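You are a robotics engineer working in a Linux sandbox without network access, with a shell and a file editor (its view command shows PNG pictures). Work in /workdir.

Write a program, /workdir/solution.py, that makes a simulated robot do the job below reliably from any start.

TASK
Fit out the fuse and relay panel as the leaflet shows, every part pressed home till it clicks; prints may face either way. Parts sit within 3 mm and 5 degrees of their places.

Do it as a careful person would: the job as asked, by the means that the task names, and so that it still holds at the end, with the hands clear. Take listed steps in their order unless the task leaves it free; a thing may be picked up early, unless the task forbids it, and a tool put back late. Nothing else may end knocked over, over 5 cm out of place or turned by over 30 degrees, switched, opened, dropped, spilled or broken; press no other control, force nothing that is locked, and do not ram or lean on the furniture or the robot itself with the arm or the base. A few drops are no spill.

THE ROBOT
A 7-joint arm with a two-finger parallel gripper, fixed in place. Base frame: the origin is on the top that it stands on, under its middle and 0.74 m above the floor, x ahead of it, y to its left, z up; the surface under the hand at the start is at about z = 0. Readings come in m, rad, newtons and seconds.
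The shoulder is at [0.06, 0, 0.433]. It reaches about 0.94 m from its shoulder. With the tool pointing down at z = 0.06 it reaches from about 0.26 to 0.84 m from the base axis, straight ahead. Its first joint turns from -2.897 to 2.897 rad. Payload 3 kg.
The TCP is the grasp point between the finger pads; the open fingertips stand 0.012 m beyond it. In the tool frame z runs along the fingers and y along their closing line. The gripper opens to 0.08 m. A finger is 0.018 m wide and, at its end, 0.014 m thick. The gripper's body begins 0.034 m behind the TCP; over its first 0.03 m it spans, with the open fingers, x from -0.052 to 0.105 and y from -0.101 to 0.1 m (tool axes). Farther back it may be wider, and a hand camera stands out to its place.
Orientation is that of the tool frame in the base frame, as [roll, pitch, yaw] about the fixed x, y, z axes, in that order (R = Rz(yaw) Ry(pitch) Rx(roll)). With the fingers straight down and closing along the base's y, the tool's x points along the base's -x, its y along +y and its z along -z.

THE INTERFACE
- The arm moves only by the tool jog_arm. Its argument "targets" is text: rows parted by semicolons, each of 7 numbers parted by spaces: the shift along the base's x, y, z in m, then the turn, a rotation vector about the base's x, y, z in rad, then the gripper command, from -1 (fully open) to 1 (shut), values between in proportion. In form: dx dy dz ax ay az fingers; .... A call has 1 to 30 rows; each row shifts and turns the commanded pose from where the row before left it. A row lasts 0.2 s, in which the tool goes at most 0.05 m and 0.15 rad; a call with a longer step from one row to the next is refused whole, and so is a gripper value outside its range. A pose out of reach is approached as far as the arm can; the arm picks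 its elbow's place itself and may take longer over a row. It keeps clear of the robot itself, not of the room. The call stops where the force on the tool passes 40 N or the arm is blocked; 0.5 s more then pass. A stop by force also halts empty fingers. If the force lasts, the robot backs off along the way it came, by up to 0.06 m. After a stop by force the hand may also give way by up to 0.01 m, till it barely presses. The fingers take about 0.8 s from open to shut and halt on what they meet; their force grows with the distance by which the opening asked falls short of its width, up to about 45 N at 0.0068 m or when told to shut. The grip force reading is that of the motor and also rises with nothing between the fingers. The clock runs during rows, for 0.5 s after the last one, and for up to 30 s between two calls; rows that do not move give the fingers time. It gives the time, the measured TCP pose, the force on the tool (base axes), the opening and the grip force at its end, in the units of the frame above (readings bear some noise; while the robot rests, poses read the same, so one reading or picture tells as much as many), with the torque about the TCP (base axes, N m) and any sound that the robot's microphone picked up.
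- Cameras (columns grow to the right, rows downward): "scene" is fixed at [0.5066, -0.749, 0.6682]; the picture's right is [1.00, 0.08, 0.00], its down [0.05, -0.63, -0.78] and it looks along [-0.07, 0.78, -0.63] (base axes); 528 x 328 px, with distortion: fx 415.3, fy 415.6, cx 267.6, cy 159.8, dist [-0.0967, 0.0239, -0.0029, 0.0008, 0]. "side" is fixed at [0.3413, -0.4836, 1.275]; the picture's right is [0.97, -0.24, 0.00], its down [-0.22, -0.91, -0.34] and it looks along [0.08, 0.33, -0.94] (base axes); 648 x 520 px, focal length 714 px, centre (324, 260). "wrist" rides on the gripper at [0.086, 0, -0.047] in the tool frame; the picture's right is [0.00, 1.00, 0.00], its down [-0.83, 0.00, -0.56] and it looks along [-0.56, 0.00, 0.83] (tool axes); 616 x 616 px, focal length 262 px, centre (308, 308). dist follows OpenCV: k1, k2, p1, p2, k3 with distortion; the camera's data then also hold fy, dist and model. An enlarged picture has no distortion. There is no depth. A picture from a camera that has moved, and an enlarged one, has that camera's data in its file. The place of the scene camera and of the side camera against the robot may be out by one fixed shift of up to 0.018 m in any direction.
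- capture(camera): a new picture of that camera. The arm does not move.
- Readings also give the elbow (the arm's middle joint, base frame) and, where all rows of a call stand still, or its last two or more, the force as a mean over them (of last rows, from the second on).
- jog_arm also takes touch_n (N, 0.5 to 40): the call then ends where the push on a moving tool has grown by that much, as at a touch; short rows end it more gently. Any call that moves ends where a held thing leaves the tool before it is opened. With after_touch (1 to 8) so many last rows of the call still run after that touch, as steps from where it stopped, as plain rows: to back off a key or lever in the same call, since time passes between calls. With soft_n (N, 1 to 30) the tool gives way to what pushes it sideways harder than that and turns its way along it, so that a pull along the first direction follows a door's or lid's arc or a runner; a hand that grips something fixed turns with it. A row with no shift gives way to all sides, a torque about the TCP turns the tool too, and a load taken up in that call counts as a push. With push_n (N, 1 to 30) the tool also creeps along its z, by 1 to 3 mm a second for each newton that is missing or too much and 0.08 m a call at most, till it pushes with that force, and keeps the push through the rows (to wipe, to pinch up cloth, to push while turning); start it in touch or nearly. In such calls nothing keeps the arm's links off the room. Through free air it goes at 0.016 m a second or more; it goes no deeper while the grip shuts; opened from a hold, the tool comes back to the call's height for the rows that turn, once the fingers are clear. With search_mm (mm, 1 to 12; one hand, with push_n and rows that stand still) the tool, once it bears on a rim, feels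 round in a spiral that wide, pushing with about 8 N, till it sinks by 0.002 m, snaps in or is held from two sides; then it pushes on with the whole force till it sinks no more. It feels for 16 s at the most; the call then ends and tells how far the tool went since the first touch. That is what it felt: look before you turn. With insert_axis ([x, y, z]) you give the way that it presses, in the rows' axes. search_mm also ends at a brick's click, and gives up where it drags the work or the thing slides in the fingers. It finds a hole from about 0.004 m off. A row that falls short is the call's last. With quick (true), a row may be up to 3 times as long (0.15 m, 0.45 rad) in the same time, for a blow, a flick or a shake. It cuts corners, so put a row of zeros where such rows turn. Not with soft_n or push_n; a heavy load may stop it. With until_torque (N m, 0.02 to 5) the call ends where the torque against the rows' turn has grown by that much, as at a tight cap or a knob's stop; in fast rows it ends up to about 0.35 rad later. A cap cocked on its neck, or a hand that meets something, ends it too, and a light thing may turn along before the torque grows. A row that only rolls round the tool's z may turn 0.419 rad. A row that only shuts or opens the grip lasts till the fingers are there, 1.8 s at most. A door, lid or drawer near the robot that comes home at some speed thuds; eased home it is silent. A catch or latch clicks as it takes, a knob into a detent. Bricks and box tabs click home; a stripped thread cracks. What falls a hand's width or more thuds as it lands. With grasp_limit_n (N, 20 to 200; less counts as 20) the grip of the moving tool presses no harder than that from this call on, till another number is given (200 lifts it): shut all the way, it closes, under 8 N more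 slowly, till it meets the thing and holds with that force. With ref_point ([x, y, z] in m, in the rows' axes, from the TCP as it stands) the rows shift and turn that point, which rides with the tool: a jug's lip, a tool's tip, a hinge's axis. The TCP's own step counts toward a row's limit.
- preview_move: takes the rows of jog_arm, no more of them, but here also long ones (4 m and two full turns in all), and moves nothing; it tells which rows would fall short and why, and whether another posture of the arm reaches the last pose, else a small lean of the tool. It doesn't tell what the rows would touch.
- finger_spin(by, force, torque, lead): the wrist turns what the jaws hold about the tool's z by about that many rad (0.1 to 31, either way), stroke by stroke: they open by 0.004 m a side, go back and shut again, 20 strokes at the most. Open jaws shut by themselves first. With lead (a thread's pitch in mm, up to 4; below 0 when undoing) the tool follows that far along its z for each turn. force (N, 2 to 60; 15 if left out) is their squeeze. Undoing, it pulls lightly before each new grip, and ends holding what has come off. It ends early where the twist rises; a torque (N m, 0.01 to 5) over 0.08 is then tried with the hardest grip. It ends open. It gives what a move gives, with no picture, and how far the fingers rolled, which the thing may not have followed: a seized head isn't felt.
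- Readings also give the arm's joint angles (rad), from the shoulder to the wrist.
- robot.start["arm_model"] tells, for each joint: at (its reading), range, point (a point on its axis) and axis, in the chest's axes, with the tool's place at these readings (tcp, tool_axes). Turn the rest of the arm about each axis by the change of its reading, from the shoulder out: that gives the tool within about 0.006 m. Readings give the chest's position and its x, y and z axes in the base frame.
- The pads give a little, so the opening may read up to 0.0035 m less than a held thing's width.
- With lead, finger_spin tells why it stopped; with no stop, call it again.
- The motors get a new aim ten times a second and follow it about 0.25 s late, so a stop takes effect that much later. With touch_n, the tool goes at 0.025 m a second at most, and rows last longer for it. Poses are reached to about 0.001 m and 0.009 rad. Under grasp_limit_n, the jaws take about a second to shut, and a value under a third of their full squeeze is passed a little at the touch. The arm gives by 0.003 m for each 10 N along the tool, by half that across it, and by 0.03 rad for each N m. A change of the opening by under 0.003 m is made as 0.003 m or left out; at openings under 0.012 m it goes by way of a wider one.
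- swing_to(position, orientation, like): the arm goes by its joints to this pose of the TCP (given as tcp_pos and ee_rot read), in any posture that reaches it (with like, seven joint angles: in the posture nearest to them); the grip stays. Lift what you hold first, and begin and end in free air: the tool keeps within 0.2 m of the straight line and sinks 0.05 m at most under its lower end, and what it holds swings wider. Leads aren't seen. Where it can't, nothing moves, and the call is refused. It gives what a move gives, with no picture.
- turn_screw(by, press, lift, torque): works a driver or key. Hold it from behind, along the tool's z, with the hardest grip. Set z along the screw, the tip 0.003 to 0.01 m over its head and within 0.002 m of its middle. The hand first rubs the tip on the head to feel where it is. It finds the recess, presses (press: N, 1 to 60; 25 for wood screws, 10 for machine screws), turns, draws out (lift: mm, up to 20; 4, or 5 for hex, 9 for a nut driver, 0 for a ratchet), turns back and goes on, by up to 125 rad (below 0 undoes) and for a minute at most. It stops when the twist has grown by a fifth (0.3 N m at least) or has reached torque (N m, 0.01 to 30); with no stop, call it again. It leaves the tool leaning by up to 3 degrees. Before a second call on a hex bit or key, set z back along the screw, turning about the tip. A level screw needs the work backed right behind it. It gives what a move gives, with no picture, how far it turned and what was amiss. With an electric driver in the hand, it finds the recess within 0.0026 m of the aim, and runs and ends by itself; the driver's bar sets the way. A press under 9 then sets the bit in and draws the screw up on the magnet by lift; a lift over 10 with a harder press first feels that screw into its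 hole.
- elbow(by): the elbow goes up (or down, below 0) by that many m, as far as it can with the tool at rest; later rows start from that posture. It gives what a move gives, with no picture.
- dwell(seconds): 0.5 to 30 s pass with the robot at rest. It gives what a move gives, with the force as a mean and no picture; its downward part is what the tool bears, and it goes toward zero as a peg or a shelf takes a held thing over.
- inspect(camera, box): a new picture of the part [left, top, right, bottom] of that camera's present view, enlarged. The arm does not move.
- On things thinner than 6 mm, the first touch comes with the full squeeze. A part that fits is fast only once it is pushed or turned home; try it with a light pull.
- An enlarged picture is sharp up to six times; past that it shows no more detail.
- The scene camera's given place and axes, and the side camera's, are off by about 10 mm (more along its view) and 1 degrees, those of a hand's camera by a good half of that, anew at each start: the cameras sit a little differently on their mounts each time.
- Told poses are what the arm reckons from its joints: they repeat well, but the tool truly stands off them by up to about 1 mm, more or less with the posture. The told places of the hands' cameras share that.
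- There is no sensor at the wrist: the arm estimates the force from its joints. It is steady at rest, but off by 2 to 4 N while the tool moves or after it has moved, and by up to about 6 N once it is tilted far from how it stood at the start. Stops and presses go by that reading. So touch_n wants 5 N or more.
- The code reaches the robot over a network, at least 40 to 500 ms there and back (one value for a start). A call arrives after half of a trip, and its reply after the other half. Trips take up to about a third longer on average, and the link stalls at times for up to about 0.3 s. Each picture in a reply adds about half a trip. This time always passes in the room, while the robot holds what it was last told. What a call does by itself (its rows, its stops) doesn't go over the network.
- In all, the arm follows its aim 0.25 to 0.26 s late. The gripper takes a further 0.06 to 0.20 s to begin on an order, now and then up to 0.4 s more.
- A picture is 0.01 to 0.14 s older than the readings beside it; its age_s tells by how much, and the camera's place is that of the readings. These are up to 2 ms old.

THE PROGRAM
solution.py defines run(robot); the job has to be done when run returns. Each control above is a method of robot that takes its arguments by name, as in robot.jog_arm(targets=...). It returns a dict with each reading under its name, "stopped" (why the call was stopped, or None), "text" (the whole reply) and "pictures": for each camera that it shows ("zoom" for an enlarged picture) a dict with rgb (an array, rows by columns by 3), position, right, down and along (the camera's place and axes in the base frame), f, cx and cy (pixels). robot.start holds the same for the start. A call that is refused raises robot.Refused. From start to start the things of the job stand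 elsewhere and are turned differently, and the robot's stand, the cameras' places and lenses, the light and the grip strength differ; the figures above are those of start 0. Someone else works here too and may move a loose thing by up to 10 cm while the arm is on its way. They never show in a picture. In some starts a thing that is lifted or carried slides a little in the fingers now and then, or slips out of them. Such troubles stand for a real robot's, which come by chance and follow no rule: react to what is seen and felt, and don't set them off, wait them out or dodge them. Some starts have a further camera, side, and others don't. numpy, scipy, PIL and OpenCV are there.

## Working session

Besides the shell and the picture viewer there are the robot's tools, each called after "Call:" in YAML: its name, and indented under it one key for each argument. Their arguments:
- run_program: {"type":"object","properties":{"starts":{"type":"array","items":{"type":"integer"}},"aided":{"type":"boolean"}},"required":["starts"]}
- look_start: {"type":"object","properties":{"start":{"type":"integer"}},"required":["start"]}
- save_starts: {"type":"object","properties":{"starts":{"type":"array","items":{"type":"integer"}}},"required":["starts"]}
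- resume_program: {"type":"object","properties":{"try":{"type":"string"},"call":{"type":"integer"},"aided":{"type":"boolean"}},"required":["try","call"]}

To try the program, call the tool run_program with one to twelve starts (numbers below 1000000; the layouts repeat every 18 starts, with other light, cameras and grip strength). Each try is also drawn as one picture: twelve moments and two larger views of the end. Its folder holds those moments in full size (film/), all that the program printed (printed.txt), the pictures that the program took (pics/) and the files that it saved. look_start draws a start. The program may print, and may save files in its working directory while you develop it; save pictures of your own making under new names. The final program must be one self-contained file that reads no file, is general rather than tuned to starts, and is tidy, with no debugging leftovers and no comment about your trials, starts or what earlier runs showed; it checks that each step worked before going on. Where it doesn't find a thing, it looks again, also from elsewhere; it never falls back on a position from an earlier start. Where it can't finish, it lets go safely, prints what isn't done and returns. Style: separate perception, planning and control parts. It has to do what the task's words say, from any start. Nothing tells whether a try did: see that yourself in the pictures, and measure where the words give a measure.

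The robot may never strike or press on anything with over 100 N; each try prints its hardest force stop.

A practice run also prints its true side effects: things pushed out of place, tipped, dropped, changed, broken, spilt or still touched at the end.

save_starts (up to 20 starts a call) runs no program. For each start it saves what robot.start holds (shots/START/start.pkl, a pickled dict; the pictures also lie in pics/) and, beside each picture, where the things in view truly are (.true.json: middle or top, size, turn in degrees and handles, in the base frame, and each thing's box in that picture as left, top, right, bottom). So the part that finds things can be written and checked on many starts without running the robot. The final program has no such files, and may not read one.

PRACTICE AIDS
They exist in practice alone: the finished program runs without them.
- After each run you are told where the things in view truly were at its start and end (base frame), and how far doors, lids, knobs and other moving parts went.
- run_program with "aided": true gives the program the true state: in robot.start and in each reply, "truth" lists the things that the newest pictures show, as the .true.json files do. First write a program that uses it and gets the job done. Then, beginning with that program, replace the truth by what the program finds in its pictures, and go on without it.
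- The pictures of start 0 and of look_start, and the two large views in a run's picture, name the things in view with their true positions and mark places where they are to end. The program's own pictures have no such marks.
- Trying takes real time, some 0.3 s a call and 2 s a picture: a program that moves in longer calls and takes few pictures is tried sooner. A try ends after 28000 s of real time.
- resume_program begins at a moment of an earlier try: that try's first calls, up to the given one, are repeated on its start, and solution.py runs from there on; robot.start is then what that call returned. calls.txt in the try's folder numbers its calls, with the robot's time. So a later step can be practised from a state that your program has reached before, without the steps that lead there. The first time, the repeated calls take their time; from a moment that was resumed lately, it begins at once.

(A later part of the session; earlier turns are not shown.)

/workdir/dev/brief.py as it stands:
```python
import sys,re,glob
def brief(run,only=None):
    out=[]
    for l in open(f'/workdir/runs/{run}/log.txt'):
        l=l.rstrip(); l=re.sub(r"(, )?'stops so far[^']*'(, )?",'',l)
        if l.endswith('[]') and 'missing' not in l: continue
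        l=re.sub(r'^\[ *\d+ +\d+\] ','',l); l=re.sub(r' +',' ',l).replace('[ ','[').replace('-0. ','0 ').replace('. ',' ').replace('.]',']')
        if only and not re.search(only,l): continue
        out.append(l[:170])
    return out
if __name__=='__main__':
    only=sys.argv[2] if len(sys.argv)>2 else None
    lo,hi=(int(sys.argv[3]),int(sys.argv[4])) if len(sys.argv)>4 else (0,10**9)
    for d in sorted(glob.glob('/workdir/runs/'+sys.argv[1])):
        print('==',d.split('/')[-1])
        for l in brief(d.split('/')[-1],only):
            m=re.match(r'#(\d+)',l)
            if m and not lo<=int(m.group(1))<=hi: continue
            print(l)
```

```bash
cd /workdir/dev; cat src/75_looking.py src/90_job.py src/40_bench.py
```

```text
# ======================================================================================
# Control: getting about and looking
# ======================================================================================

UNEXPLORED = Boxes.spanning((200, 1300, -1300, 1300, 0, 285), (0, 200, 280, 1300, 0, 285),
                            (0, 200, -1300, -220, 0, 285))
NEAR, FAR = (0.26, 0, -0.26), (0.5, 0.25, 0, -0.25, -0.5)
SIDES = ((0.45, -0.35), (-0.45, -0.35), (0, 0.05)), ((0.5, 0.15), (0, -0.6), (-0.5, 0.15))


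class Scout:
    """Takes the hand round the bench and keeps the knowledge of it up to date."""

    def __init__(self, driver, arm):
        self.driver, self.arm = driver, arm
        self.bench = Bench(spot_panel([View(picture) for picture in driver.reply['pictures'].values()]))
        self.load = Boxes()
        self.options, self.scores, self.blanks = {}, {}, {kind: [] for kind in KIT}

    def hand(self):
        return PALM + fingers(self.driver.opening) + self.load

    def travel(self, goal, joints, obstacles):
        """Goes to a posture in short swings, none of which ends with the wrist straight.

        A part in the hand keeps near the straight way if it can, so that it would fall on the bench.
        A leg that the arm will not swing is followed with the tool.
        """
        driver, arm = self.driver, self.arm
        strays = (0.1, 0.16, np.inf) if len(self.load) else (np.inf,)
        routes = (arm.route(driver.joints, joints, self.hand(), obstacles, margin, stray)
                  for stray in strays for margin in (0.025, 0.02, 0.015))
        stops = next(filter(None, routes), None)
        if stops is None:
            arm.refused.append(joints)
            raise Trouble('there is no clear way')
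        for stop, tool in zip(stops, [*arm.tools(stops)[:-1], goal]):
            for step in steps_between(driver.joints, stop, 1.0)[:-1]:
                if not straight_wrist(step):
                    driver.swing(arm.tools(step)[0], step)
            if not driver.swing(tool, stop):
                between = arm.tools(steps_between(driver.joints, stop, 0.15))[:-1]
                if not driver.follow(*[(one, 0.025) for one in (*between, tool)]):
                    arm.refused.append(joints)
                    raise Trouble('the arm did not get through')

    def visit(self, place, toward, distance, obstacles, roll=None, blockers=Boxes()):
        """Brings the camera to look at a place; tells whether it got there."""
        blockers = self.bench.screens() + blockers
        goals, costs = lookouts(place, unit(toward), distance, self.driver.mount.true(), blockers, roll)
        for _ in range(3):
            choice = best_posture(self.arm, goals, costs, self.hand(), obstacles, self.driver.joints)
            if choice is None:
                break
            try:
                self.travel(*choice, obstacles)
                return True
            except Trouble:
                costs = costs + 3 * (norm(goals[:, :3] - choice[0][:3], axis=(1, 2)) < 1)
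        return False

    def mask(self, views, boxes=Boxes(), margin=0.003):
        for view in views:
            view.hide((fingers(view.opening) + PALM[:2]).grown(margin).at(view.tool) + boxes)

    def survey(self):
        """Finds the panel, the leaflet, the boards and the parts."""
        driver, bench = self.driver, self.bench
        driver.glide(pose(Z * max(0.36 - driver.tool[2, 3], 0)) @ driver.aim)
        self.orient_panel()
        wide, tiles = self.sweep(NEAR, -0.16, Z, bench.room() + STAND + UNEXPLORED)
        self.place_leaflet(wide, 0.02)
        self.calibrate()
        self.place_leaflet(wide, 0.003)
        self.take_stock(tiles, NEAR)

    def orient_panel(self):
        """Tells the panel's front from its back by its labels, looking again until they show."""
        driver, bench = self.driver, self.bench
        for roll in (None, 0, np.pi / 2, -np.pi / 2):
            if self.visit(bench.place(0, 0), Z, 0.43, STAND + UNEXPLORED, roll):
                yaws = np.concatenate([np.arange(-8, 9, 2), np.arange(172, 189, 2)]) * DEG
                panel, score = align_labels(driver.zoom(bench.place(0, 0), 0.17), bench.panel, 0.05, yaws)
                if score > 0.42:
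                    bench.panel = panel
                    return
                bench.panel = spot_panel([driver.look()])
        raise Trouble('the panel was not found')

    def sweep(self, columns, front, toward, obstacles):
        """Wide pictures from over the bench, along its back and its front, and enlarged ones that tile it."""
        wide, tiles = [], []
        for x, y in [(x, 0.06) for x in columns] + [(x, front) for x in columns[::-1]]:
            if self.visit(self.bench.place(x, y), toward, 0.42, obstacles):
                wide.append(self.driver.look())
                for dx, dy in itertools.product((-0.1, 0.1), repeat=2):
                    tiles.append(self.driver.zoom(self.bench.place(x + dx, y + dy), 0.125))
        if len(wide) < 3:
            raise Trouble('the bench could not be looked over')
        return wide, tiles

    def place_leaflet(self, wide, margin):
        bench = self.bench
        self.mask(wide, STAND.grown(margin), margin)
        bench.table = table_tone(wide, bench.panel)
        bench.leaflet = find_leaflet(wide, bench.panel, bench.table)

    def calibrate(self):
        """Looks at the panel's labels from all sides to learn how the camera sits on the hand."""
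        bench = self.bench
        middle_of_deck = bench.place(0, -0.015, DECK)
        low_things = Boxes.spanning((-550, 550, -350, 350, 0, 50)).at(bench.panel)
        obstacles = bench.room() + STAND + bench.screens().grown(0.02)[len(STAND):] + low_things
        inward = heading(self.arm.shoulder - middle_of_deck)
        views = []
        for twist in (0, 0.7, -0.7):
            for x, y, distance, roll in ((0, 0, 0.19, 0), (0.6, -0.2, 0.2, 1.6), (0, -0.65, 0.3, 1.0),
                                         (0, -0.1, 0.33, -0.5), (-0.6, -0.2, 0.2, -1.6), (0, -0.6, 0.18, -2.5)):
                toward = bench.panel[:3, :3] @ [x, y, 1]
                if self.visit(middle_of_deck, toward, distance, obstacles, inward + roll + twist):
                    views.append(self.driver.zoom(middle_of_deck, 0.11))
            panel, misfit = calibrate(views, bench.panel, self.driver.mount)
            if misfit < 0.2 * MM:
                bench.panel = panel
                return
        raise Trouble('the camera could not be calibrated')

    def take_stock(self, tiles, columns, lost=None):
        """Finds the boards, and the poses that each loose part may have.

        Faint parts are also sought right by the panel, and a lost one on top of the panel and of other parts.
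        """
        bench = self.bench
        screens, fitted = bench.screens().grown(0.003), bench.cleared().loose().grown(MM)
        self.mask(tiles, screens + fitted + PANEL.at(bench.panel).grown(-2 * MM))
        bench.boards = find_boards(tiles, bench.panel, bench.table)

        def search(kind, zone, halves, under=Boxes()):
            solid = bench.fixtures() + under
            self.options[kind] += candidates(kind, bench.table, tiles, zone, halves, solid, bench.credence)

        self.options = {kind: [] for kind in bench.missing()}
        for kind in self.options:
            search(kind, bench.panel @ pose(-Y * 0.055), (max(columns) + 0.19, 0.375))
        found = self.choose()
        faint = [kind for kind in self.options if kind not in found or found[kind][0] < 0.3]
        self.mask(tiles, screens + fitted)
        for kind in faint:
            search(kind, bench.panel, (0.125, 0.075))
        if lost in faint:
            search(lost, raised(bench.panel, DECK), (0.125, 0.075))
            self.mask(tiles, screens)
            for perch in bench.perches(lost):
                search(lost, *perch)
        self.choose()

    def choose(self):
        """Takes the loose parts to lie at the likeliest of their poses, other than where they were sought in vain."""
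        found = assign({kind: [(score, frame) for score, frame in ranked(fits)
                               if all(norm(middle(kind.shape, frame) - blank) > 0.012 for blank in self.blanks[kind])]
                        for kind, fits in self.options.items()})
        self.bench.parts = {**self.bench.cleared().parts, **{kind: frame for kind, (_, frame) in found.items()}}
        return found

    def find(self, kind):
        """Makes sure where a part lies, and looks the bench over again if it is not where it was."""
        bench = self.bench
        if self.examine(kind, kind.faintest):
            return
        front, outward = Z - 0.35 * bench.panel[:3, 1], Z + 0.35 * unit(bench.place(0, 0) * [1, 1, 0])
        for columns, toward, care in ((NEAR, Z, 1.3), (NEAR, front, 1.15), (FAR, Z, 1.15),
                                      (NEAR, outward, 1), (FAR, front, 0.8)):
            if care <= 1:
                self.blanks[kind].clear()
            if self.seek(kind, columns, toward, care * kind.faintest):
                return
        raise Trouble(f'the {kind.name} was not found')

    def seek(self, kind, columns, toward, bar):
        """Looks the bench over, and examines the likeliest places of a part until its score at one passes a bar."""
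        bench = self.bench
        self.driver.grip(0.08)
        self.take_stock(self.sweep(columns, -0.22, toward, bench.obstacles())[1], columns, kind)
        for _ in range(3):
            if self.examine(kind, bar):
                return True
            if kind in bench.parts:
                self.blanks[kind].append(middle(kind.shape, bench.parts[kind]))
                self.choose()
        return False

    def doubt(self, kind):
        """Looks the bench over for something that is more like a part than what has passed for it."""
        frame = self.bench.parts[kind]
        self.blanks[kind] = [middle(kind.shape, frame)]
        if not self.seek(kind, NEAR, Z, 1.15 * self.scores[kind]):
            self.blanks[kind] = []
            self.choose()
            self.bench.parts[kind] = frame

    def close_views(self, place, radius, sides, blockers=Boxes()):
        """Enlarged pictures of a ball round a place, from those of some sides that the camera can get to."""
        bench = self.bench
        views = [self.driver.zoom(place, radius) for x, y in sides
                 if self.visit(place, bench.panel[:3, :3] @ [x, y, 1], 0.22, bench.obstacles(), blockers=blockers)]
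        self.mask(views)
        return views

    def examine(self, kind, bar):
        """Looks at a part closely from three sides, and from three more if unsure; tells whether it passes a bar."""
        bench, shape, frame = self.bench, kind.shape, self.bench.parts.get(kind)
        if frame is None:
            return False
        views, others = [], bench.fixtures() + bench.loose(kind)
        blockers = (others + bench.screens()).grown(-MM)
        for sides in SIDES:
            place = middle(shape, frame)
            views += self.close_views(place, 0.042 + 0.45 * shape.size.max(), sides, others)
            floor = bench.floor_under(kind, place)
            score, frame = pinpoint(kind, bench.table, views, frame, floor, blockers, bench.credence)
            sure = score > 1.4 * kind.faintest and norm(middle(shape, frame) - place) < 0.025
            if sure or score < 0.6 * kind.faintest:
                break
        if score < bar:
            return False
        self.scores[kind] = score
        bench.parts[kind] = settled(kind, bench.table, views, (score, frame), floor + np.array([0, 0.008]), blockers)
        return True

    def astray(self, kinds):
        """Those of some fitted parts that are not seen to sit right, either from three sides or from three others."""
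        bench = self.bench
        for sides in SIDES:
            if kinds:
                places = np.array([middle(kind.shape, bench.home(kind)) for kind in kinds])
                centre = (places.min(axis=0) + places.max(axis=0)) / 2
                radius = max(norm(place - centre) + 0.5 * kind.shape.size.max() for kind, place in zip(kinds, places))
                views = self.close_views(centre, radius + 0.025, sides)
                others = {kind: (bench.fixtures() + bench.loose(kind)).grown(-0.5 * MM) for kind in kinds}
                kinds = [kind for kind in kinds
                         if views and not sits_right(kind, bench.table, views, bench.home(kind), others[kind])]
        return kinds

    def sight(self, kind):
        """The small level move that takes a part from where it is thought to lie to where the camera sees it.

        There is none if the fingers hide the part.
        """
        bench, shape, frame = self.bench, kind.shape, self.bench.parts[kind]
        place = middle(shape, frame)
        view = self.driver.zoom(place, 0.012 + 0.6 * shape.size.max())
        self.mask([view], margin=MM)
        if np.isnan(view.tones(view.project(place[None]), 1)).any():
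            return np.eye(4)
        blockers = (bench.fixtures() + bench.loose(kind)).grown(-MM)
        score, seen = refit(kind, bench.table, [view], frame, blockers, (3 * MM, 1.5 * MM, 1.2 * MM))
        shift, spin = difference(seen @ pose(shape.middle), frame @ pose(shape.middle))
        if score < 0.5 * kind.faintest or norm(shift) > 3 * MM:
            raise Miss(f'the {kind.name} is not where it was')
        return pose(place + shift * [1, 1, 0]) @ turn(Z * spin[2]) @ pose(-place)

    def has_slid(self, kind, local):
        """Whether the part in the hand is seen to sit otherwise than it was taken."""
        size = kind.shape.size.max()
        view = self.driver.zoom(middle(kind.shape, self.driver.tool @ inv(local)), 0.015 + 0.6 * size)
        self.mask([view], margin=0.3 * MM)
        shift, spin = slide_in_hand(kind, self.bench.table, view, local)
        return abs(shift[2]) > 1.2 * MM + 0.04 * size or norm(spin) > 16 * DEG

    def sight_panel(self):
        """The small move that takes the panel from where it is thought to stand to where the camera sees it."""
        bench = self.bench
        view = self.driver.zoom(bench.place(0, -0.015, DECK), 0.11)
        panel = sight_panel(view, bench.panel, bench.fixtures() + bench.cleared().loose() + self.hand().at(view.tool))
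        return np.eye(4) if panel is None else panel @ inv(bench.panel)
# ======================================================================================
# The job
# ======================================================================================

def fit_out(fitter):
    """Works through the leaflet, and once more for what was left out; the cover stays off while a fuse is missing."""
    fitter.scout.survey()
    setbacks = dict.fromkeys(KIT, 0)
    for _ in range(3 * len(KIT)):
        missing = fitter.bench.missing()
        due = [kind for kind in missing if kind.shape is not COVER or missing[0].shape is not FUSE]
        kind = min(due, key=setbacks.get, default=None)
        if kind is None or setbacks[kind] == 2:
            return
        try:
            fitter.install(kind)
            fitter.review()
        except (Trouble, ValueError, LookupError) as trouble:
            print(f'The {kind.name} is left out for now: {trouble}.')
            setbacks[kind] += 1
            fitter.stand_clear()


def run(robot):
    fitter = Fitter(robot)
    try:
        fit_out(fitter)
    except (Trouble, ValueError, LookupError, robot.Refused) as trouble:
        print(f'The work had to stop: {trouble}.')
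    fitter.stand_clear()
    missing = [kind.name for kind in fitter.bench.missing()]
    print('Not fitted: ' + ', '.join(missing) + '.' if missing else 'Every part is pressed home.')
# ======================================================================================
# What is known of the bench
# ======================================================================================

class Bench:
    """Where things stand, in the base frame."""

    def __init__(self, panel):
        self.panel = panel
        self.table = None
        self.leaflet = None
        self.boards = {}
        self.parts = {}
        self.fitted = []
        self.shunned = []

    def cleared(self):
        """The same bench without the loose parts."""
        bench = copy.copy(self)
        bench.parts = {kind: self.parts[kind] for kind in self.fitted}
        return bench

    def missing(self):
        return [kind for kind in KIT if kind not in self.fitted]

    def on_show(self):
        """The fitted parts that are not under the cover."""
        covered = COVER in [kind.shape for kind in self.fitted]
        return [kind for kind in self.fitted if not (covered and kind.shape is FUSE)]

    def place(self, x, y, z=0.0):
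        return apply(self.panel, np.array([[x, y, z]]))[0]

    def home(self, kind):
        return self.panel @ kind.home

    def depth(self):
        """How far behind the panel the bench may be used: as far as the leaflet's prop."""
        return 0.3 if self.leaflet is None else apply(inv(self.panel), self.leaflet[None, :3, 3])[0, 1] + 0.19

    def screens(self):
        """The things that stand high enough to hide parts."""
        return STAND + (Boxes() if self.leaflet is None else LEAFLET.at(self.leaflet))

    def fixtures(self):
        return sum((BOARDS[n].solid.at(frame) for n, frame in self.boards.items()), PANEL.at(self.panel))

    def credence(self, shape, frame):
        """How far a part's pose can be believed: within the working room, and not sunk into something solid."""
        solid = sum((BOARDS[n].solid.at(at) for n, at in self.boards.items()), PANEL[:2].at(self.panel))
        solid += self.room()[1:] + (Boxes() if shape is COVER else self.cleared().loose())
        gap = min(underside(shape, frame) - self.panel[2, 3], solid.clearance(shape.body, frame[None])[0])
        return commonness(shape, frame) / (1 + (max(-gap - 3 * MM, 0) / (4 * MM)) ** 2)

    def floor_under(self, kind, place):
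        """The height of the top, the panel's deck or the other part on which a part lies with its middle at a place."""
        on_deck = place[2] > DECK and PANEL.at(self.panel).distances(place).min() < 0.03
        enter, leave = self.loose(kind).crossings(place[None], -Z[None])
        return max([self.panel[2, 3] + DECK * on_deck, *(place[2] - enter[(enter < leave) & (enter > 0)])])

    def perches(self, kind):
        """The tops of other parts that a part may have fallen on: a level frame, its half sides, the part below."""
        for other, frame in self.parts.items():
            if other is not kind and other.shape not in (FUSE, BUNG):
                below = other.shape.body.at(frame)
                corners = below.corners()[0]
                yield pose([*corners.mean(axis=0)[:2], corners[:, 2].max()]), np.ptp(corners, axis=0)[:2] / 2, below

    def loose(self, *without):
        return sum((kind.shape.solid.at(frame) for kind, frame in self.parts.items() if kind not in without), Boxes())

    def room(self):
        """The top, and what the arm keeps out of: the back, the space over it and the unsurveyed corners."""
        back = self.depth() / MM
        return Boxes.spanning((-2000, 2000, -2000, 2000, -100, 0), (-2000, 2000, back, 1000, -100, 1500),
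                              (-2000, 2000, back - 150, 1000, 560, 1500),
                              (-2000, -445, 262, 1000, -100, 230), (445, 2000, 262, 1000, -100, 230)).at(self.panel)

    def obstacles(self, *without):
        return self.room() + self.screens() + self.fixtures() + self.loose(*without)
```

```bash
cd /workdir/dev; cat src/80_handling.py; sed -n 55,177p src/36_survey.py
```

```text
# ======================================================================================
# Control: handling the parts
# ======================================================================================

def holds_part(shape, local, opening):
    """Whether an opening of the fingers goes with a part held in this way, by its pins or by its body."""
    closing = np.abs(local[:3, 1])
    give = 3.8 * MM if shape is BUNG else 2.3 * MM
    return shape.size @ closing - give < opening < np.ptp(shape.corners @ closing) + 0.9 * MM


class Fitter:
    """Takes the parts, lays them ready where need be, starts them in their places and presses them home."""

    def __init__(self, robot):
        self.driver, self.arm = Driver(robot), Arm(robot.start)
        self.scout = Scout(self.driver, self.arm)
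        self.bench = self.scout.bench
        self.carried = None

    def planner(self):
        return Planner(self.arm, self.bench, self.driver.joints)

    def install(self, kind):
        """Fits one part, beginning anew from a look at it whenever a step fails.

        It breaks off once something has been heard to pop out of the panel, so that this is seen to first.
        """
        self.bench.shunned, failures, misses = [], 0, 0
        for attempt in range(24):
            if self.driver.popped:
                return
            self.scout.find(kind)
            try:
                hold = self.planner().fit(kind, fussy=attempt < 5) if len(self.bench.shunned) < 3 else None
                if hold is None:
                    self.make_ready(kind)
                    continue
                self.take(kind, hold)
                clicks = self.driver.clicks
                self.start(kind, hold, fussy=failures < 2)
                self.press(kind, clicks)
                self.bench.parts[kind] = self.bench.home(kind)
                self.bench.fitted.append(kind)
                return
            except Trouble as trouble:
                self.put_back()
                failures, misses = failures + 1, misses + 1 if isinstance(trouble, Miss) else 0
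                if failures == 14:
                    raise
                if failures % 5 == 0:
                    self.bench.shunned = []
                if misses % 4 == 3:
                    self.scout.doubt(kind)
        raise Trouble(f'the {kind.name} could not be laid ready')

    def make_ready(self, kind):
        """Takes a part to where it can be fitted from, or else clears away one that is in the way."""
        if self.shift(kind, (0, 15)):
            return
        for other in self.planner().hindrances(kind):
            self.scout.find(other)
            if self.shift(other, (0, 15, 30)):
                return
        if not self.shift(kind, (30, 45)) and not self.fetch(kind):
            raise Miss(f'there is no room to take the {kind.name}')

    def shift(self, kind, skews):
        """Carries or slides a part to a better spot; tells whether there was a way to."""
        planner = self.planner()
        if len(self.bench.shunned) < 2:
            hold = planner.move(kind, skews) or planner.drag(kind)
        else:
            hold = planner.drag(kind) or planner.move(kind, skews)
        if hold is None:
            return False
        if hold.slide is None:
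            self.take(kind, hold)
            self.set_down(kind, hold, hold.leave)
        else:
            self.slide(kind, hold)
        self.bench.parts[kind], self.bench.shunned = hold.rest, []
        return True

    def fetch(self, kind):
        """Draws in a fuse that the hand cannot get at with the cover put over it; tells whether there was a way to."""
        driver, bench = self.driver, self.bench
        stroke = self.planner().stroke(kind) if kind.shape is FUSE and LID not in bench.fitted else None
        if stroke is None:
            return False
        self.scout.find(LID)
        hold, (down, up) = self.planner().rake(), stroke
        if hold is None:
            return self.shift(LID, (0, 15, 30))
        self.take(LID, hold)
        self.scout.travel(down.hover, down.joints, bench.obstacles(LID))
        self.check_grip()
        nose_down, pull = down.tool @ turn(-Y * 1.3 * DEG), (up.tool - down.tool)[:3, 3]
        driver.touch(raised(nose_down, 0.015), nose_down)
        if driver.glide(pose(pull) @ driver.aim, 5 * MM):
            bench.parts[kind] = pose(0.88 * pull) @ bench.parts[kind]
        driver.withdraw(up)
        self.put_back()
        bench.shunned = []
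        return True

    def come_over(self, kind, hold):
        """Brings the hand over a part, and corrects the hold by a last look at it."""
        driver, scout, bench, way = self.driver, self.scout, self.bench, hold.take
        bench.shunned.append(way.tool)
        driver.grip(hold.opening)
        scout.travel(way.hover, way.joints, bench.obstacles())
        try:
            if not driver.glide(pose(way.back * 0.045) @ way.tool, 0.012):
                raise Miss(f'the hand was stopped over the {kind.name}')
            correction = scout.sight(kind)
        except Trouble:
            driver.withdraw(way)
            raise
        bench.parts[kind] = correction @ bench.parts[kind]
        return correction

    def slide(self, kind, hold):
        """Presses the shut fingertips on a part and draws it along, until they are there or sink off it."""
        driver, way = self.driver, hold.take
        place = middle(kind.shape, self.bench.parts[kind])
        tool = pose(apply(self.come_over(kind, hold), place[None])[0] - place) @ way.tool
        if not driver.touch(raised(tool, 4 * MM), raised(tool, -4 * MM)):
            driver.withdraw(way)
            raise Miss(f'the fingers did not meet the {kind.name}')
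        pressed = raised(driver.aim, -2.5 * MM)
        for leg in np.array_split(hold.slide, len(hold.slide) // 2):
            if not driver.follow(*[(pose(shift) @ pressed, 5.1 * MM) for shift in leg]) or (
                    driver.tool[2, 3] < pressed[2, 3] + 0.5 * MM):
                hold.rest = pose(leg[0] - hold.slide[-1] - 0.6 * (leg[-1] - leg[0])) @ hold.rest
                hover = pose(way.back * HOVER) @ driver.aim
                return driver.withdraw(Approach(driver.aim, hover, driver.joints, 0))
        driver.withdraw(hold.leave)

    def take(self, kind, hold):
        """Grips a part and lifts it."""
        driver, way = self.driver, hold.take
        way.tool = self.come_over(kind, hold) @ way.tool
        try:
            way.tool = self.reach_down(kind, way)
            driver.grip(0, limit=20 if kind.shape is COVER or abs(hold.local[2, 1]) > 0.5 else 200)
            if not holds_part(kind.shape, hold.local, driver.opening):
                raise Miss(f'the fingers did not close on the {kind.name}')
        except Trouble:
            self.let_go(hold.opening, way)
            raise
        shift, spin = difference(inv(way.tool) @ driver.tool, np.eye(4))
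        hold.local = nudged(hold.local, [shift[0], 0, shift[2], 0, spin[1], 0])
        hold.held, self.carried = driver.opening, (kind, hold)
        self.scout.load = kind.shape.solid.at(inv(hold.local))
        if kind.shape is FUSE and self.bench.parts[kind][2, 3] > DECK - 3 * MM:
            driver.glide(self.planner().sidestep(kind, hold) @ driver.aim, 2 * MM)
        driver.withdraw(way)
        self.check_grip()

    def reach_down(self, kind, way):
        """Brings the fingers round a part; tips that go close to its floor feel for it.

        Gives the pose meant for the tool, with the height of the floor as it was felt.
        """
        driver, tool = self.driver, way.tool
        gap = fingers(0).at(tool).corners()[..., 2].min() - underside(kind.shape, self.bench.parts[kind])
        beyond = (gap + 4 * MM) / way.back[2] if gap < 2 * MM else 0
        if driver.touch(pose(way.back * 5 * MM) @ tool, pose(-way.back * beyond) @ tool):
            rounding = 0.35 * MM * abs(np.sin(2 * lean_of(tool)))
            early = driver.tool[2, 3] - tool[2, 3] + gap + rounding
            if not beyond or early > 2.5 * MM:
                raise Miss(f'the fingers met something beside the {kind.name}')
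            return raised(tool, early)
        if beyond:
            driver.glide(tool)
        return tool

    def check_grip(self):
        kind, hold = self.carried
        if abs(self.driver.opening - hold.held) > 2.5 * MM:
            raise Trouble(f'the {kind.name} slipped')

    def put_back(self):
        """Lays what the hand still holds where it was taken, or else right below."""
        driver = self.driver
        for attempt in range(4):
            if self.carried is None:
                return
            kind, hold = self.carried
            driver.glide(driver.aim)
            hold.held = driver.opening
            if hold.held < 2 * MM:
                self.carried, self.scout.load = None, Boxes()
            elif attempt < 3:
                with contextlib.suppress(Trouble):
                    self.set_down(kind, hold, hold.take)
            else:
                below = Approach(raised(driver.aim, -driver.aim[2, 3]), driver.aim, driver.joints, 0)
                driver.glide(below.tool, 5 * MM, touch_n=6)
                self.let_go(hold.opening, below)

    def set_down(self, kind, hold, way):
        """Lowers the part in the hand along a way until it rests, and lets it go."""
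        self.scout.travel(way.hover, way.joints, self.bench.obstacles(kind))
        self.check_grip()
        if self.driver.glide(pose(way.back * 0.035) @ way.tool, 0.015):
            self.driver.touch(pose(way.back * 4 * MM) @ way.tool, raised(way.tool, -3 * MM))
        self.let_go(hold.opening, way)

    def let_go(self, opening, way):
        """Opens the fingers, wider if their tips come down round a socket as they part, and backs out."""
        self.driver.grip(opening)
        if self.driver.opening > opening + 0.5 * MM:
            self.driver.grip(self.driver.opening + 3 * MM)
        self.carried, self.scout.load = None, Boxes()
        self.driver.withdraw(way)

    def start(self, kind, hold, fussy):
        """Starts the part in the hand in its place, and lets it go; if fussy, not one that seems to have slid."""
        driver, scout, way = self.driver, self.scout, hold.leave
        scout.travel(way.hover, way.joints, self.bench.obstacles(kind))
        self.check_grip()
        goal = scout.sight_panel() @ hold.goal
        try:
            if not driver.glide(raised(goal @ hold.local, 0.04), 0.015):
                raise Trouble('the hand was stopped over the panel')
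            self.check_grip()
            if fussy and scout.has_slid(kind, hold.local):
                raise Trouble(f'the {kind.name} slid in the fingers')
            self.enter(kind, raised(goal @ hold.local, kind.proud - kind.parting))
            if kind.parting < kind.proud:
                self.push_on(goal @ hold.local)
        except Trouble:
            driver.withdraw(way)
            raise
        self.bench.parts[kind] = goal
        self.let_go(hold.width + LET_GO, way)

    def enter(self, kind, tool):
        """Pushes the part in the hand down into its socket, feeling round for it where it bears on the rim."""
        driver, depth = self.driver, kind.entry - kind.proud

        def left():
            return driver.tool[2, 3] - tool[2, 3]

        driver.feel(raised(tool, depth + 2.5 * MM), raised(tool, -3.5 * MM), 16)
        for attempt in range(4):
            self.check_grip()
            aside = (driver.tool[:3, 3] - tool[:3, 3]) * [1, 1, 0]
            if norm(aside) > 4.3 * MM or abs(aside @ tool[:3, 1]) > 3 * MM:
                break
            if left() < (min(2.2 * MM, depth - 1.8 * MM) if attempt else 1.3 * MM):
                return
            if attempt == 3 or left() > depth + 4 * MM:
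                break
            driver.search(2.5 + 0.5 * attempt)
            driver.feel(driver.aim, raised(driver.aim, -3.5 * MM - left()), 16)
        raise Trouble(f'the {kind.name} would not go in')

    def push_on(self, tool):
        """Pushes a started part in the hand on toward its home, harder each time, until it clicks."""
        driver, clicks = self.driver, self.driver.clicks
        aside = (driver.tool[:3, 3] - tool[:3, 3]) * [1, 1, 0]
        for depth in (3, 5, 7):
            driver.feel(driver.aim, pose(aside + depth * MM * (0.5 * tool[:3, 2] * [1, 1, 0] - Z)) @ tool, 30)
            if driver.clicks > clicks or driver.tool[2, 3] < tool[2, 3]:
                return

    def press(self, kind, clicks):
        """Presses a part that has been started until it is home; clicks tells how many were heard before that.

        The arm gives like a spring, so the depth that it is sent to sets the force.
        """
        driver, bench = self.driver, self.bench
        way = self.planner().press(kind)
        if way is None:
            raise Trouble(f'there is no room to press the {kind.name}')
        driver.grip(0)
        self.scout.travel(way.hover, way.joints, bench.obstacles())
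        driver.glide(raised(way.tool, 0.03), 0.02)
        near, home = raised(way.tool, kind.entry + 2 * MM), False
        for depth in (6, 8, 10, 10, 10):
            stopped = driver.feel(near, raised(way.tool, -MM * (5 if driver.clicks > clicks else depth)), 36)
            near, (*aside, left) = driver.aim, driver.tool[:3, 3] - way.tool[:3, 3]
            seated = left < 2.8 * MM if driver.clicks > clicks else depth == 10 and left < 0 and norm(aside) < 2 * MM
            home = seated and not stopped and left > -3 * MM
            if home or left < -3 * MM:
                break
        driver.withdraw(way)
        if not home:
            raise Trouble(f'the {kind.name} did not go home')

    def review(self):
        """Looks the fitted parts over. One off its seat is pressed again, and counts as loose if it stays so."""
        self.driver.popped = False
        for kind in self.scout.astray(self.bench.on_show()):
            with contextlib.suppress(Trouble):
                self.press(kind, -1)
            if self.scout.astray([kind]):
                self.bench.fitted.remove(kind)

    def stand_clear(self):
        self.put_back()
        self.driver.glide(raised(self.driver.aim, max(0.25 - self.driver.tool[2, 3], 0)))
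def hue_spots(kind, likeness, views, zone, halves, count):
    """The middles of the most marked patches of a part's hue and size."""
    grid = Grid(pose(Z * (0.6 * kind.shape.size.min() + 0.004)) @ zone, *halves, 0.002)
    total = np.zeros(grid.points.shape[:2] + (2,), np.float32)
    for window, tones in level_tones(views, grid):
        hue = likeness(tones)
        total[window] += np.dstack([np.nan_to_num(hue), np.isfinite(hue)])
    hue, size = total[..., 0] / np.maximum(total[..., 1], 1), kind.shape.size.max() / grid.step
    patches = blur(hue, 0.22 * size) - blur(hue, 0.7 * size)
    peaks = np.argwhere((patches == ndimage.maximum_filter(patches, int(size))) & (patches > 0.02))
    peaks = peaks[np.argsort(-patches[tuple(peaks.T)])][:count]
    return grid.place(peaks[:, ::-1]) * [1, 1, 0] + Z * zone[2, 3]


def candidates(kind, table, views, zone, halves, fixtures, credence):
    """Poses within a zone at which a part may lie, best first, with their scores."""
    shape, likeness = kind.shape, likeness_to(kind, table)
    step = np.clip(shape.size.max() / 15, 1.0 * MM, 2.2 * MM)
    floors = zone[2, 3] + np.array([0, 0.008])
    if (likeness.vivid or shape is FUSE) and min(halves) > 0.04:
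        reach = [0.008 + 0.2 * shape.size.max()] * 2
        rough = [pair for spot in hue_spots(kind, likeness, views, zone, halves, 4 if likeness.vivid else 20)
                 for pair in rough_poses(shape, likeness, views, pose(spot), reach, floors, step, 2)]
    else:
        rough = rough_poses(shape, likeness, views, zone, halves, floors, step, 25 if min(halves) > 0.04 else 3)
    rough = [(score, frame) for score, frame in ranked(rough)
             if fixtures.clearance(shape.body, frame[None])[0] > -0.0085
             and not likeness.rules_out(shape, frame, views)]
    fits = []
    for score, frame in rough[:8 if likeness.vivid else 16]:
        fit, frame = best(fit_pose(shape, likeness, moved(shape, frame, [0, 0, 0, *spin]), views, fixtures.grown(-MM),
                                   (6 * MM, 3 * MM)) for spin in reversals(shape, frame))
        afloat = np.clip(min(underside(shape, frame), fixtures.clearance(shape.solid, frame[None])[0]), 0, 1)
        fits.append((fit * score * credence(shape, raised(frame, 2 * MM)) / (1 + (afloat / 0.01) ** 2), frame))
    return fits


def assign(options):
    """For each kind one of its scored poses, or none: the likeliest choice in which no two overlap."""
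    beam = [(1.0, {})]
    for kind, fits in sorted(options.items(), key=lambda item: -item[0].shape.size.prod()):
        frames, grown = np.array([frame for _, frame in fits]).reshape(-1, 4, 4), []
        for total, chosen in beam:
            taken = sum((other.shape.body.at(frame) for other, (_, frame) in chosen.items()), Boxes())
            free = np.flatnonzero(taken.clearance(kind.shape.body, frames) > -2.5 * MM)
            grown += [(total * fits[n][0], {**chosen, kind: fits[n]}) for n in free[:3]] + [(total * FAINT, chosen)]
        beam = sorted(grown, key=lambda state: -state[0])[:40]
    return beam[0][1]


def pinpoint(kind, table, views, guess, floor, blockers, credence):
    """The best fit of a part in close pictures of the place where it is thought to lie."""
    shape, likeness = kind.shape, likeness_to(kind, table)
    step = np.clip(shape.size.max() / 25, 0.7 * MM, 2 * MM)
    rough = rough_poses(shape, likeness, views, pose(middle(shape, guess)), [0.04 if shape is COVER else 0.016] * 2,
                        floor + np.array([0, 0.008]), step, 2)
    seeds = [guess] + [frame for _, frame in rough if credence(shape, frame) > 0.2][:3]
    if shape is not COVER:
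        return locate(shape, likeness, seeds, views, blockers, credence)
    seeds += [guess @ pose(X * shift) for shift in np.arange(-60, 61, 8) * MM]
    score, frame = locate(shape, likeness, seeds, views, blockers, credence)
    return score, lid_side(views, frame)


def lid_side(views, frame):
    """The pose of a cover that lies flat, turned over if need be: its lid is paler and bluer than its clear walls."""
    over = moved(COVER, frame, [0, 0, 0, np.pi, 0, 0])
    upright, upturned = (frame, over) if frame[2, 2] > 0 else (over, frame)
    face = Grid(np.eye(4), *(COVER.size[:2] / 2 - 2 * MM), MM).points.reshape(-1, 3)
    leads, weights = [], []
    for view in views:
        eye, tints = apply(inv(upright), view.eye[None])[0], []
        for own, other in ((COVER.size[2], 0), (0, COVER.size[2])):
            points = face + Z * own
            beyond = points + (eye - points) * (other - own) / (eye[2] - own)
            alone = np.any(np.abs(beyond[:, :2]) > COVER.size[:2] / 2 + MM, axis=1)
            tint = view.tones(view.project(apply(upright, points)), 1) @ [0.5, -1, 1]
            tints.append(tint[alone & np.isfinite(tint)])
        if min(map(len, tints)) > 50:
            leads.append(np.median(tints[0]) - np.median(tints[1]))
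            weights.append(min(map(len, tints)))
    if upright[2, 2] < 0.8 or not leads:
        return frame
    return upright if np.average(leads, weights=weights) > 0.03 else upturned


def settled(kind, table, views, fit, floors, blockers):
    """The pose of a fitted part: flat on one of the floors, if that explains the pictures about as well."""
    shape, (score, frame) = kind.shape, fit
    frame = squared(shape, frame)
    flat = laid(shape, frame, min(floors, key=lambda floor: abs(floor - underside(shape, frame))))
    tilt = norm(difference(flat, frame)[1])
    if tilt > 10 * DEG or abs(middle(shape, flat)[2] - middle(shape, frame)[2]) > 3 * MM:
        return frame
    flat_score, refitted = refit(kind, table, views, flat, blockers, (2 * MM, 1.2 * MM, 1.2 * MM))
    if flat_score < 0.85 * score and tilt * norm(shape.size) > 2.6 * MM:
        return frame
    return laid(shape, refitted, underside(shape, flat))


def refit(kind, table, views, frame, blockers, reaches):
    """The fit of a part that may have shifted and turned on its floor."""
    up = np.abs(frame[2, :3])
    give = np.concatenate([(3 - 2.8 * up) * MM, 0.004 + 0.1 * up])
    return fit_pose(kind.shape, likeness_to(kind, table), frame, views, blockers, reaches, give)


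def sits_right(kind, table, views, home, blockers):
    """Whether a part shows in its seat, neither proud of it nor askew."""
    shape = kind.shape
    score, frame = fit_pose(shape, likeness_to(kind, table), home, views, blockers, (5 * MM, 2.5 * MM, 1.2 * MM))
    shift, spin = difference(inv(home) @ frame @ pose(shape.middle), pose(shape.middle))
    level = norm(shift[:2]) < 2.7 * MM and shift[2] < 3.2 * MM
    return score > 0.5 * kind.faintest and level and norm(spin[:2]) < 12 * DEG


def slide_in_hand(kind, table, view, local):
    """How far a part has shifted and turned between the fingers, in its own axes."""
    across, centre = np.abs(local[:3, 1]), pose(kind.shape.middle)
    give = np.concatenate([(3 - 2.9 * across) * MM, 0.004 + 0.12 * across])
    _, frame = fit_pose(kind.shape, likeness_to(kind, table), view.tool @ inv(local), [view], Boxes(),
                        (5 * MM, 2.5 * MM, 1.2 * MM, 0.8 * MM), give)
    return difference(local @ inv(view.tool) @ frame @ centre, centre)
```

```bash
cd /workdir/dev; cat sv.py | head -60; cat src/20_kit.py | sed -n 1,80p; python3 brief.py '043_start1062' 'stock|examine|doubt|seek|left out|options|Miss|Trouble' 170 520 | cut -c1-220 | head -90
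```

```text
import sys; sys.path.insert(0,'/workdir/dev')
from data import *
FITS=pickle.load(open('/workdir/dev/fits.pkl','rb'))
def unpack(p,m):
    v=View.__new__(View); v.rgb=cv2.imdecode(p['rgb'],1); v.told=p['told']; v.focal=p['focal']; v.centre=p['centre']; v.lens=None; v.mount=m; v.blurred={}; v.hidden=np.zeros(v.rgb.shape[:2],bool); v.tool=p['tool']; v.opening=p['opening']; return v
def survey(i):
    d=pickle.load(open(glob.glob(f'/workdir/runs/01[56]_start{i}/survey.pkl')[0],'rb')); m=Mount(); m.samples=[d['told']]; m.error=d['error']; d['mount']=m
    for k in ('wide','tiles','cal'): d[k]=[unpack(p,m) for p in d[k]]
    return d
def truths():
    if not os.path.exists('/workdir/dev/th.pkl'):
        out={}
        for i in range(18):
            d=pickle.load(open(path_of(i),'rb')); out[i]=truth_of(i,d)
        pickle.dump(out,open('/workdir/dev/th.pkl','wb'))
    return pickle.load(open('/workdir/dev/th.pkl','rb'))
TH=truths()
def mask(views,boxes,margin=0.003):
    for view in views: view.hide((fingers(view.opening) + PALM[:2]).grown(margin).at(view.tool) + boxes)
def pad(t): return np.array([4.85,*t]) if len(t)==2 else t
def bench_of(i):
    l=pickle.load(open('/workdir/dev/large.pkl','rb'))[i]; b=Bench(l['panel']); b.table=pad(l['table']); b.leaflet=l['leaflet']; b.boards=l['boards']; return b
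def shot(p):
    d=pickle.load(open(p,'rb')); d['table']=pad(d['table']); m=Mount(); m.error=d['error']; d['v']=unpack(d['view'],m); d['k']=d['kind'] and [k for k in KIT if k.name==d['kind']][0]; return d
def mm(v): return (np.asarray(v) * 1000).round(1)
def vec(F): return np.concatenate([mm(F[:3, 3]), np.degrees(Rotation.from_matrix(F[:3, :3]).as_rotvec()).round(1)])
import json
def run_views(run,calls,mount):
    ins=[int(l.split()[0]) for l in open(f'/workdir/runs/{run}/calls.txt') if l.split()[-1]=='inspect']
    pics=sorted(glob.glob(f'/workdir/runs/{run}/pics/*_zoom.png'),key=lambda p:int(os.path.basename(p).split('_')[0]))
    out=[]
    for c in calls:
        p=pics[ins.index(c)]; j=json.load(open(p[:-3]+'json')); j['rgb']=cv2.imread(p)[...,::-1].copy(); v=View(j,mount); v.tool=v.told@inv(mount.told()); v.opening=0.03; out.append(v)
    return out
def run_state(run,n):
    p=[q for q in sorted(glob.glob(f'/workdir/runs/{run}/state_*.pkl'),key=lambda q:int(q.split('_')[-1][:-4])) if int(q.split('_')[-1][:-4])<=n][-1]; d=pickle.load(open(p,'rb')); K={k.name:k for k in KIT}
    b=Bench(d['panel']); b.table=pad(d['table']); b.leaflet=d['leaflet']; b.boards=d['boards']; b.parts={K[k]:f for k,f in d['parts'].items()}; b.fitted=[K[k] for k in d['fitted']]
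    m=Mount(); m.samples=[d['told']]; m.error=d['error']; return b,m,Arm(d['start']),d['joints']
def inspects(run,n,count=3):
    return [c for c in (int(l.split()[0]) for l in open(f'/workdir/runs/{run}/calls.txt') if l.split()[-1]=='inspect') if c<=n][-count:]
KK={k.name.split()[0]:k for k in KIT}
# ======================================================================================
# The kit. The panel's frame lies on the table under its middle; x runs along the fuse
# row toward the test port and y toward the relay row.
# ======================================================================================

DECK = 35 * MM

# The white words on the panel: where their ink is centred, and its spread along x and y.
LABELS = np.array([
    (-72.45, 11.56, 5.34, 1.16), (-33.93, 11.46, 4.31, 1.04), (5.98, 8.34, 5.76, 1.11),
    (58.80, 10.49, 8.08, 1.17), (51.65, -33.05, 5.50, 1.23), (78.74, -33.81, 3.96, 1.22),
    (-73.12, -46.43, 2.54, 1.98), (-54.18, -45.81, 2.00, 2.09), (-35.21, -46.12, 2.53, 2.07),
    (-16.29, -46.25, 2.66, 2.05), (2.89, -46.25, 2.86, 2.03), (21.67, -46.18, 2.96, 2.00)]) * MM

PANEL = Boxes.spanning(
    (-111.5, 111.5, -62, 62, 0, 8), (-93.7, 93.7, -51.8, 51.8, 0, 35), (-82.5, 31.5, -36, -10, 0, 37.3),
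    (-87, -57, 15, 41, 0, 45.5), (-49, -19, 15, 41, 0, 45.5), (-10, 22, 12, 44, 0, 45.5),
    (33, 85, 14, 42, 0, 45.5), (40, 64, -29.5, -10.5, 0, 45.5),
    (94, 110, -42, 58, 0, 22), (56, 100, 50, 67, 0, 28),
    *[(x - 5, x + 5, y - 5, y + 5, 0, 13) for x in (-104, 104) for y in (-54, 54)])

# The leaflet's frame lies under the middle of its foot.
PAGE = Shape([apply(turn(-X * 29 * DEG), cuboid(421, 2, 3, 304, y=1))], (), 12 * MM)
LEAFLET = Boxes.spanning((-213, 213, -2, 170, 0, 306)).at(turn(-X * 29 * DEG))

BOARDS = [Shape([cuboid(170, 140, 0, 8)] + [cuboid(*size, 7.5, height, *place) for size, place in holders], (), 6 * MM)
          for height, holders in (
              (17, [((11.5, 23.3), (x, y)) for x in (-55, 0, 55) for y in (-1, -45)]),
              (19, [((47.6, 23.6), (-40, 36)), ((27.6, 27.6), (50, 36)), ((15.5, 15.5), (8, 0)),
                    ((25.6, 21.6), (-55, -42)), ((19.6, 14.6), (0, -42)), ((25.6, 21.6), (55, -42))]))]


class Kind:
    """A part of the kit. Its frame lies where its pins leave it, with z toward its head.

    It meets its socket at the height entry over its home, and is well started at the height proud.
    There it is let go; only the bung, which would topple, stays in the fingers until it is home.
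    A block may sink farther than that before it bears, taking the fingers with it.
    """

    def __init__(self, name, shape, hue, home, entry, proud, faintest):
        self.name, self.shape, self.hue, self.faintest = name, shape, np.array(hue), faintest
        self.entry, self.proud = entry * MM, proud * MM
        self.parting = 0 if shape is BUNG else self.proud
        self.sinking = 0 if shape in (FUSE, COVER, BUNG) else 3 * MM
        self.home = flat_pose(home[0] * MM, home[1] * MM, home[3] * DEG, home[2] * MM)


def block(width, depth, height, blades, bevel=1.0):
    """A relay or the like, with blades at these places across its depth."""
    return Shape([bevelled(width, depth, 0, height, bevel)], [blade(6.3, 9, 0, y) for y in blades], 2.5 * MM)


FUSE = Shape([bevelled(19.1, 5, 9.7, 12.5, 0.5), bevelled(18.4, 4.2, 0, 10.2, 0.5)],
             [blade(5.3, 6.5, x, 0) for x in (-4.65, 4.65)], 1.6 * MM)
RELAY = block(24, 20, 28, (-4.8, 4.8))
BUNG = Shape([turned((8.5, 0), (8.5, 11.1), (7, 13.3)), turned((4.5, 0), (4.5, -6.5), (3.3, -8))], (), 1.5 * MM)
COVER = ClearBox([cuboid(121, 33, 0, 20)], (), 3 * MM)

# In the order of the leaflet's steps, the fuses of each step from the middle of the row outward,
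# which leaves the leaning hand room. A hue is log(red / green) and log(blue / green), less the table's.
KIT = [
    Kind('20 A fuse', FUSE, (0.2, -2.0), (-35, -23, 36.2, 90), 7.6, 4, 0.28),
    Kind('10 A fuse', FUSE, (1.41, -0.01), (-54, -23, 36.2, 90), 7.6, 4, 0.28),
    Kind('5 A fuse', FUSE, (0.08, -0.16), (-73, -23, 36.2, 90), 7.6, 4, 0.28),
    Kind('15 A fuse', FUSE, (-0.68, 0.84), (-16, -23, 36.2, 90), 7.6, 4, 0.28),
    Kind('7.5 A fuse', FUSE, (0.38, -0.35), (3, -23, 36.2, 90), 7.6, 4, 0.28),
    Kind('30 A fuse', FUSE, (-1.01, -0.49), (22, -23, 36.2, 90), 7.6, 4, 0.28),
    Kind('fuse cover', COVER, (-0.1, 0.12), (-25.5, -23, 35, 0), 14, 1, 0.055),
    Kind('starter relay', RELAY, (0.77, -0.97), (-72, 28, 35, 0), 10.5, 5, 0.2),
    Kind('lamp relay', RELAY, (-0.06, 0.14), (-34, 28, 35, 0), 10.5, 5, 0.13),
    Kind('flasher unit', block(26, 26, 34, (-5.8, 5.8), 1.5), (-0.02, 0.08), (6, 28, 35, 0), 10.5, 5, 0.13),
    Kind('ignition unit', block(46, 22, 42, (-4.6, 0, 4.6)), (-0.6, 0.81), (59, 28, 35, 0), 10.5, 5, 0.22),
    Kind('diode block', block(18, 13, 26, (-2.85, 2.85)), (-0.95, -0.47), (52, -20, 35, 0), 10.5, 5, 0.22),
    Kind('test port bung', BUNG, (1.2, 0.02), (79, -20, 35, 0), 8, 4, 0.25)]
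LID, = [kind for kind in KIT if kind.shape is COVER]
GREY = np.array([-0.06, 0.14])


def middle(shape, frame):
== 043_start1062
#191 examine 5 A fuse False 0.03 [150 -200 2.3] [0 1 0.04]
#229 stock 2 missing [] off []
#242 examine 5 A fuse True 0.43 [47.3 60.6 20.7] [0 0 1]
#254 examine 5 A fuse True 0.41 [45.7 59.1 20.2] [0 0.19 0.98]
#261 examine 5 A fuse True 0.48 [47.9 59 21.5] [-0.01 0.21 0.98]
#298 stock 2 missing [] off []
#314 examine 5 A fuse False 0.30 [-9.3 111.6 6.3] [-0.03 -0.1 0.99]
#335 examine 5 A fuse False 0.14 [179.9 87.5 5.5] [0.14 0.3 -0.94]
#349 examine 5 A fuse False 0.26 [-68.8 65.6 4.6] [-0.02 0.07 -1 ]
#365 examine 5 A fuse True 0.32 [48.6 58.7 18.2] [0.04 0.4 -0.92]
#372 examine 5 A fuse True 0.53 [48.5 56.9 21.4] [-0.04 0.22 0.97]
#388 examine 5 A fuse True 0.33 [48.3 57.9 18.4] [0.03 0.34 -0.94]
#395 examine 5 A fuse True 0.48 [49 56.4 21.2] [0.05 0.23 -0.97]
#431 stock 2 missing [] off []
#448 examine 5 A fuse False 0.28 [-9.9 111.6 5.9] [-0.02 0.32 -0.95]
#468 examine 5 A fuse False 0.17 [179.9 87.6 6.1] [0.11 0.3 -0.95]
#484 examine 5 A fuse False 0.19 [-65.1 65.4 12.2] [0.05 -0.09 -0.99]
#500 examine 5 A fuse True 0.29 [49.1 61.4 20.9] [-0.02 -0.14 -0.99]
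#513 examine 5 A fuse True 0.42 [48 59.2 19 ] [-0.01 0.21 0.98]
#520 examine 5 A fuse True 0.47 [47.9 58.9 21.7] [-0.02 0.21 0.98]
```

```bash
cd /workdir/dev; python3 brief.py '043_start1062' 'stock|examine 5|doubt|seek|left out|Miss|Trouble|TROUBLE' 520 1700 | cut -c1-200 | head -90; python3 brief.py '043_start1062' '.' 240 262 | cut -c1-200 | head -40; grep -n "stock" tail.py
```

```text
== 043_start1062
#520 examine 5 A fuse True 0.47 [47.9 58.9 21.7] [-0.02 0.21 0.98]
#520 make_ready TROUBLE there is no room to take the 5 A fuse
#527 examine 5 A fuse True 0.48 [48.2 58.9 21.1] [0 0.21 0.98]
#527 make_ready TROUBLE there is no room to take the 5 A fuse
#564 stock 2 missing [] off []
#581 examine 5 A fuse False 0.21 [-9.6 111.1 7.9] [-0.04 0.34 -0.94]
#596 examine 5 A fuse False 0.30 [-54.4 65.7 3.9] [0.01 -0.02 -1 ]
#617 examine 5 A fuse False 0.14 [181.2 87.2 6.2] [0.05 0.3 -0.95]
#625 examine 5 A fuse True 0.48 [47.7 59.1 20.3] [0 0.21 0.98]
#625 make_ready TROUBLE there is no room to take the 5 A fuse
#632 examine 5 A fuse True 0.47 [48.1 59.1 21 ] [-0.01 0.21 0.98]
#632 make_ready TROUBLE there is no room to take the 5 A fuse
#639 examine 5 A fuse True 0.44 [47 59.1 20.1] [0 0.2 0.98]
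#639 make_ready TROUBLE there is no room to take the 5 A fuse
#683 start TROUBLE the 15 A fuse slid in the fingers
#714 start TROUBLE the 15 A fuse slid in the fingers
#746 start TROUBLE the 15 A fuse would not go in
#859 start TROUBLE the 7.5 A fuse slid in the fingers
#929 start TROUBLE the 30 A fuse slid in the fingers
#982 stock 2 missing [] off []
#1057 reach_down TROUBLE the fingers met something beside the starter relay
#1076 reach_down TROUBLE the fingers met something beside the starter relay
#1108 reach_down TROUBLE the fingers met something beside the starter relay
#1147 stock 2 missing [] off []
#1207 reach_down TROUBLE the fingers met something beside the starter relay
#1572 examine 5 A fuse False 0.06 [-9.6 111.5 6.4] [-0.04 0.33 -0.94]
#1610 stock 2 missing [] off []
#1618 examine 5 A fuse True 0.65 [-112.1 -74.5 2.3] [0 1 0.04]
== 043_start1062
#242 examine 5 A fuse True 0.43 [47.3 60.6 20.7] [0 0 1]
#242 slide 5 A fuse lean 15 [-30 40 0]
#246 sight TROUBLE the 5 A fuse is not where it was
#254 examine 5 A fuse True 0.41 [45.7 59.1 20.2] [0 0.19 0.98]
#254 FETCH 5 A fuse False
#254 make_ready TROUBLE there is no room to take the 5 A fuse
#261 examine 5 A fuse True 0.48 [47.9 59 21.5] [-0.01 0.21 0.98]
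#261 FETCH 5 A fuse False
#261 make_ready TROUBLE there is no room to take the 5 A fuse
#261 DOUBT 5 A fuse
end 1686 407656
65:def stock(s, r, *a):
66:    log('#%d stock' % SPY.n, len(s.bench.boards), 'missing', [k.name for k in KIT if k not in s.bench.parts], 'off', [k.name for k, F in s.bench.parts.items() if NAMES[k.name] in TRUTH and norm(centre(k.shape, F) - TRUTH[NAMES[k.name]]['centre']) > 0.012])
67:    keep('stock', s, None, None, len(a[0])); state(s)
68:wrap(Scout, 'take_stock', stock); wrap(Scout, 'doubt', None, lambda s, k: log('#%d DOUBT' % SPY.n, k.name))
```

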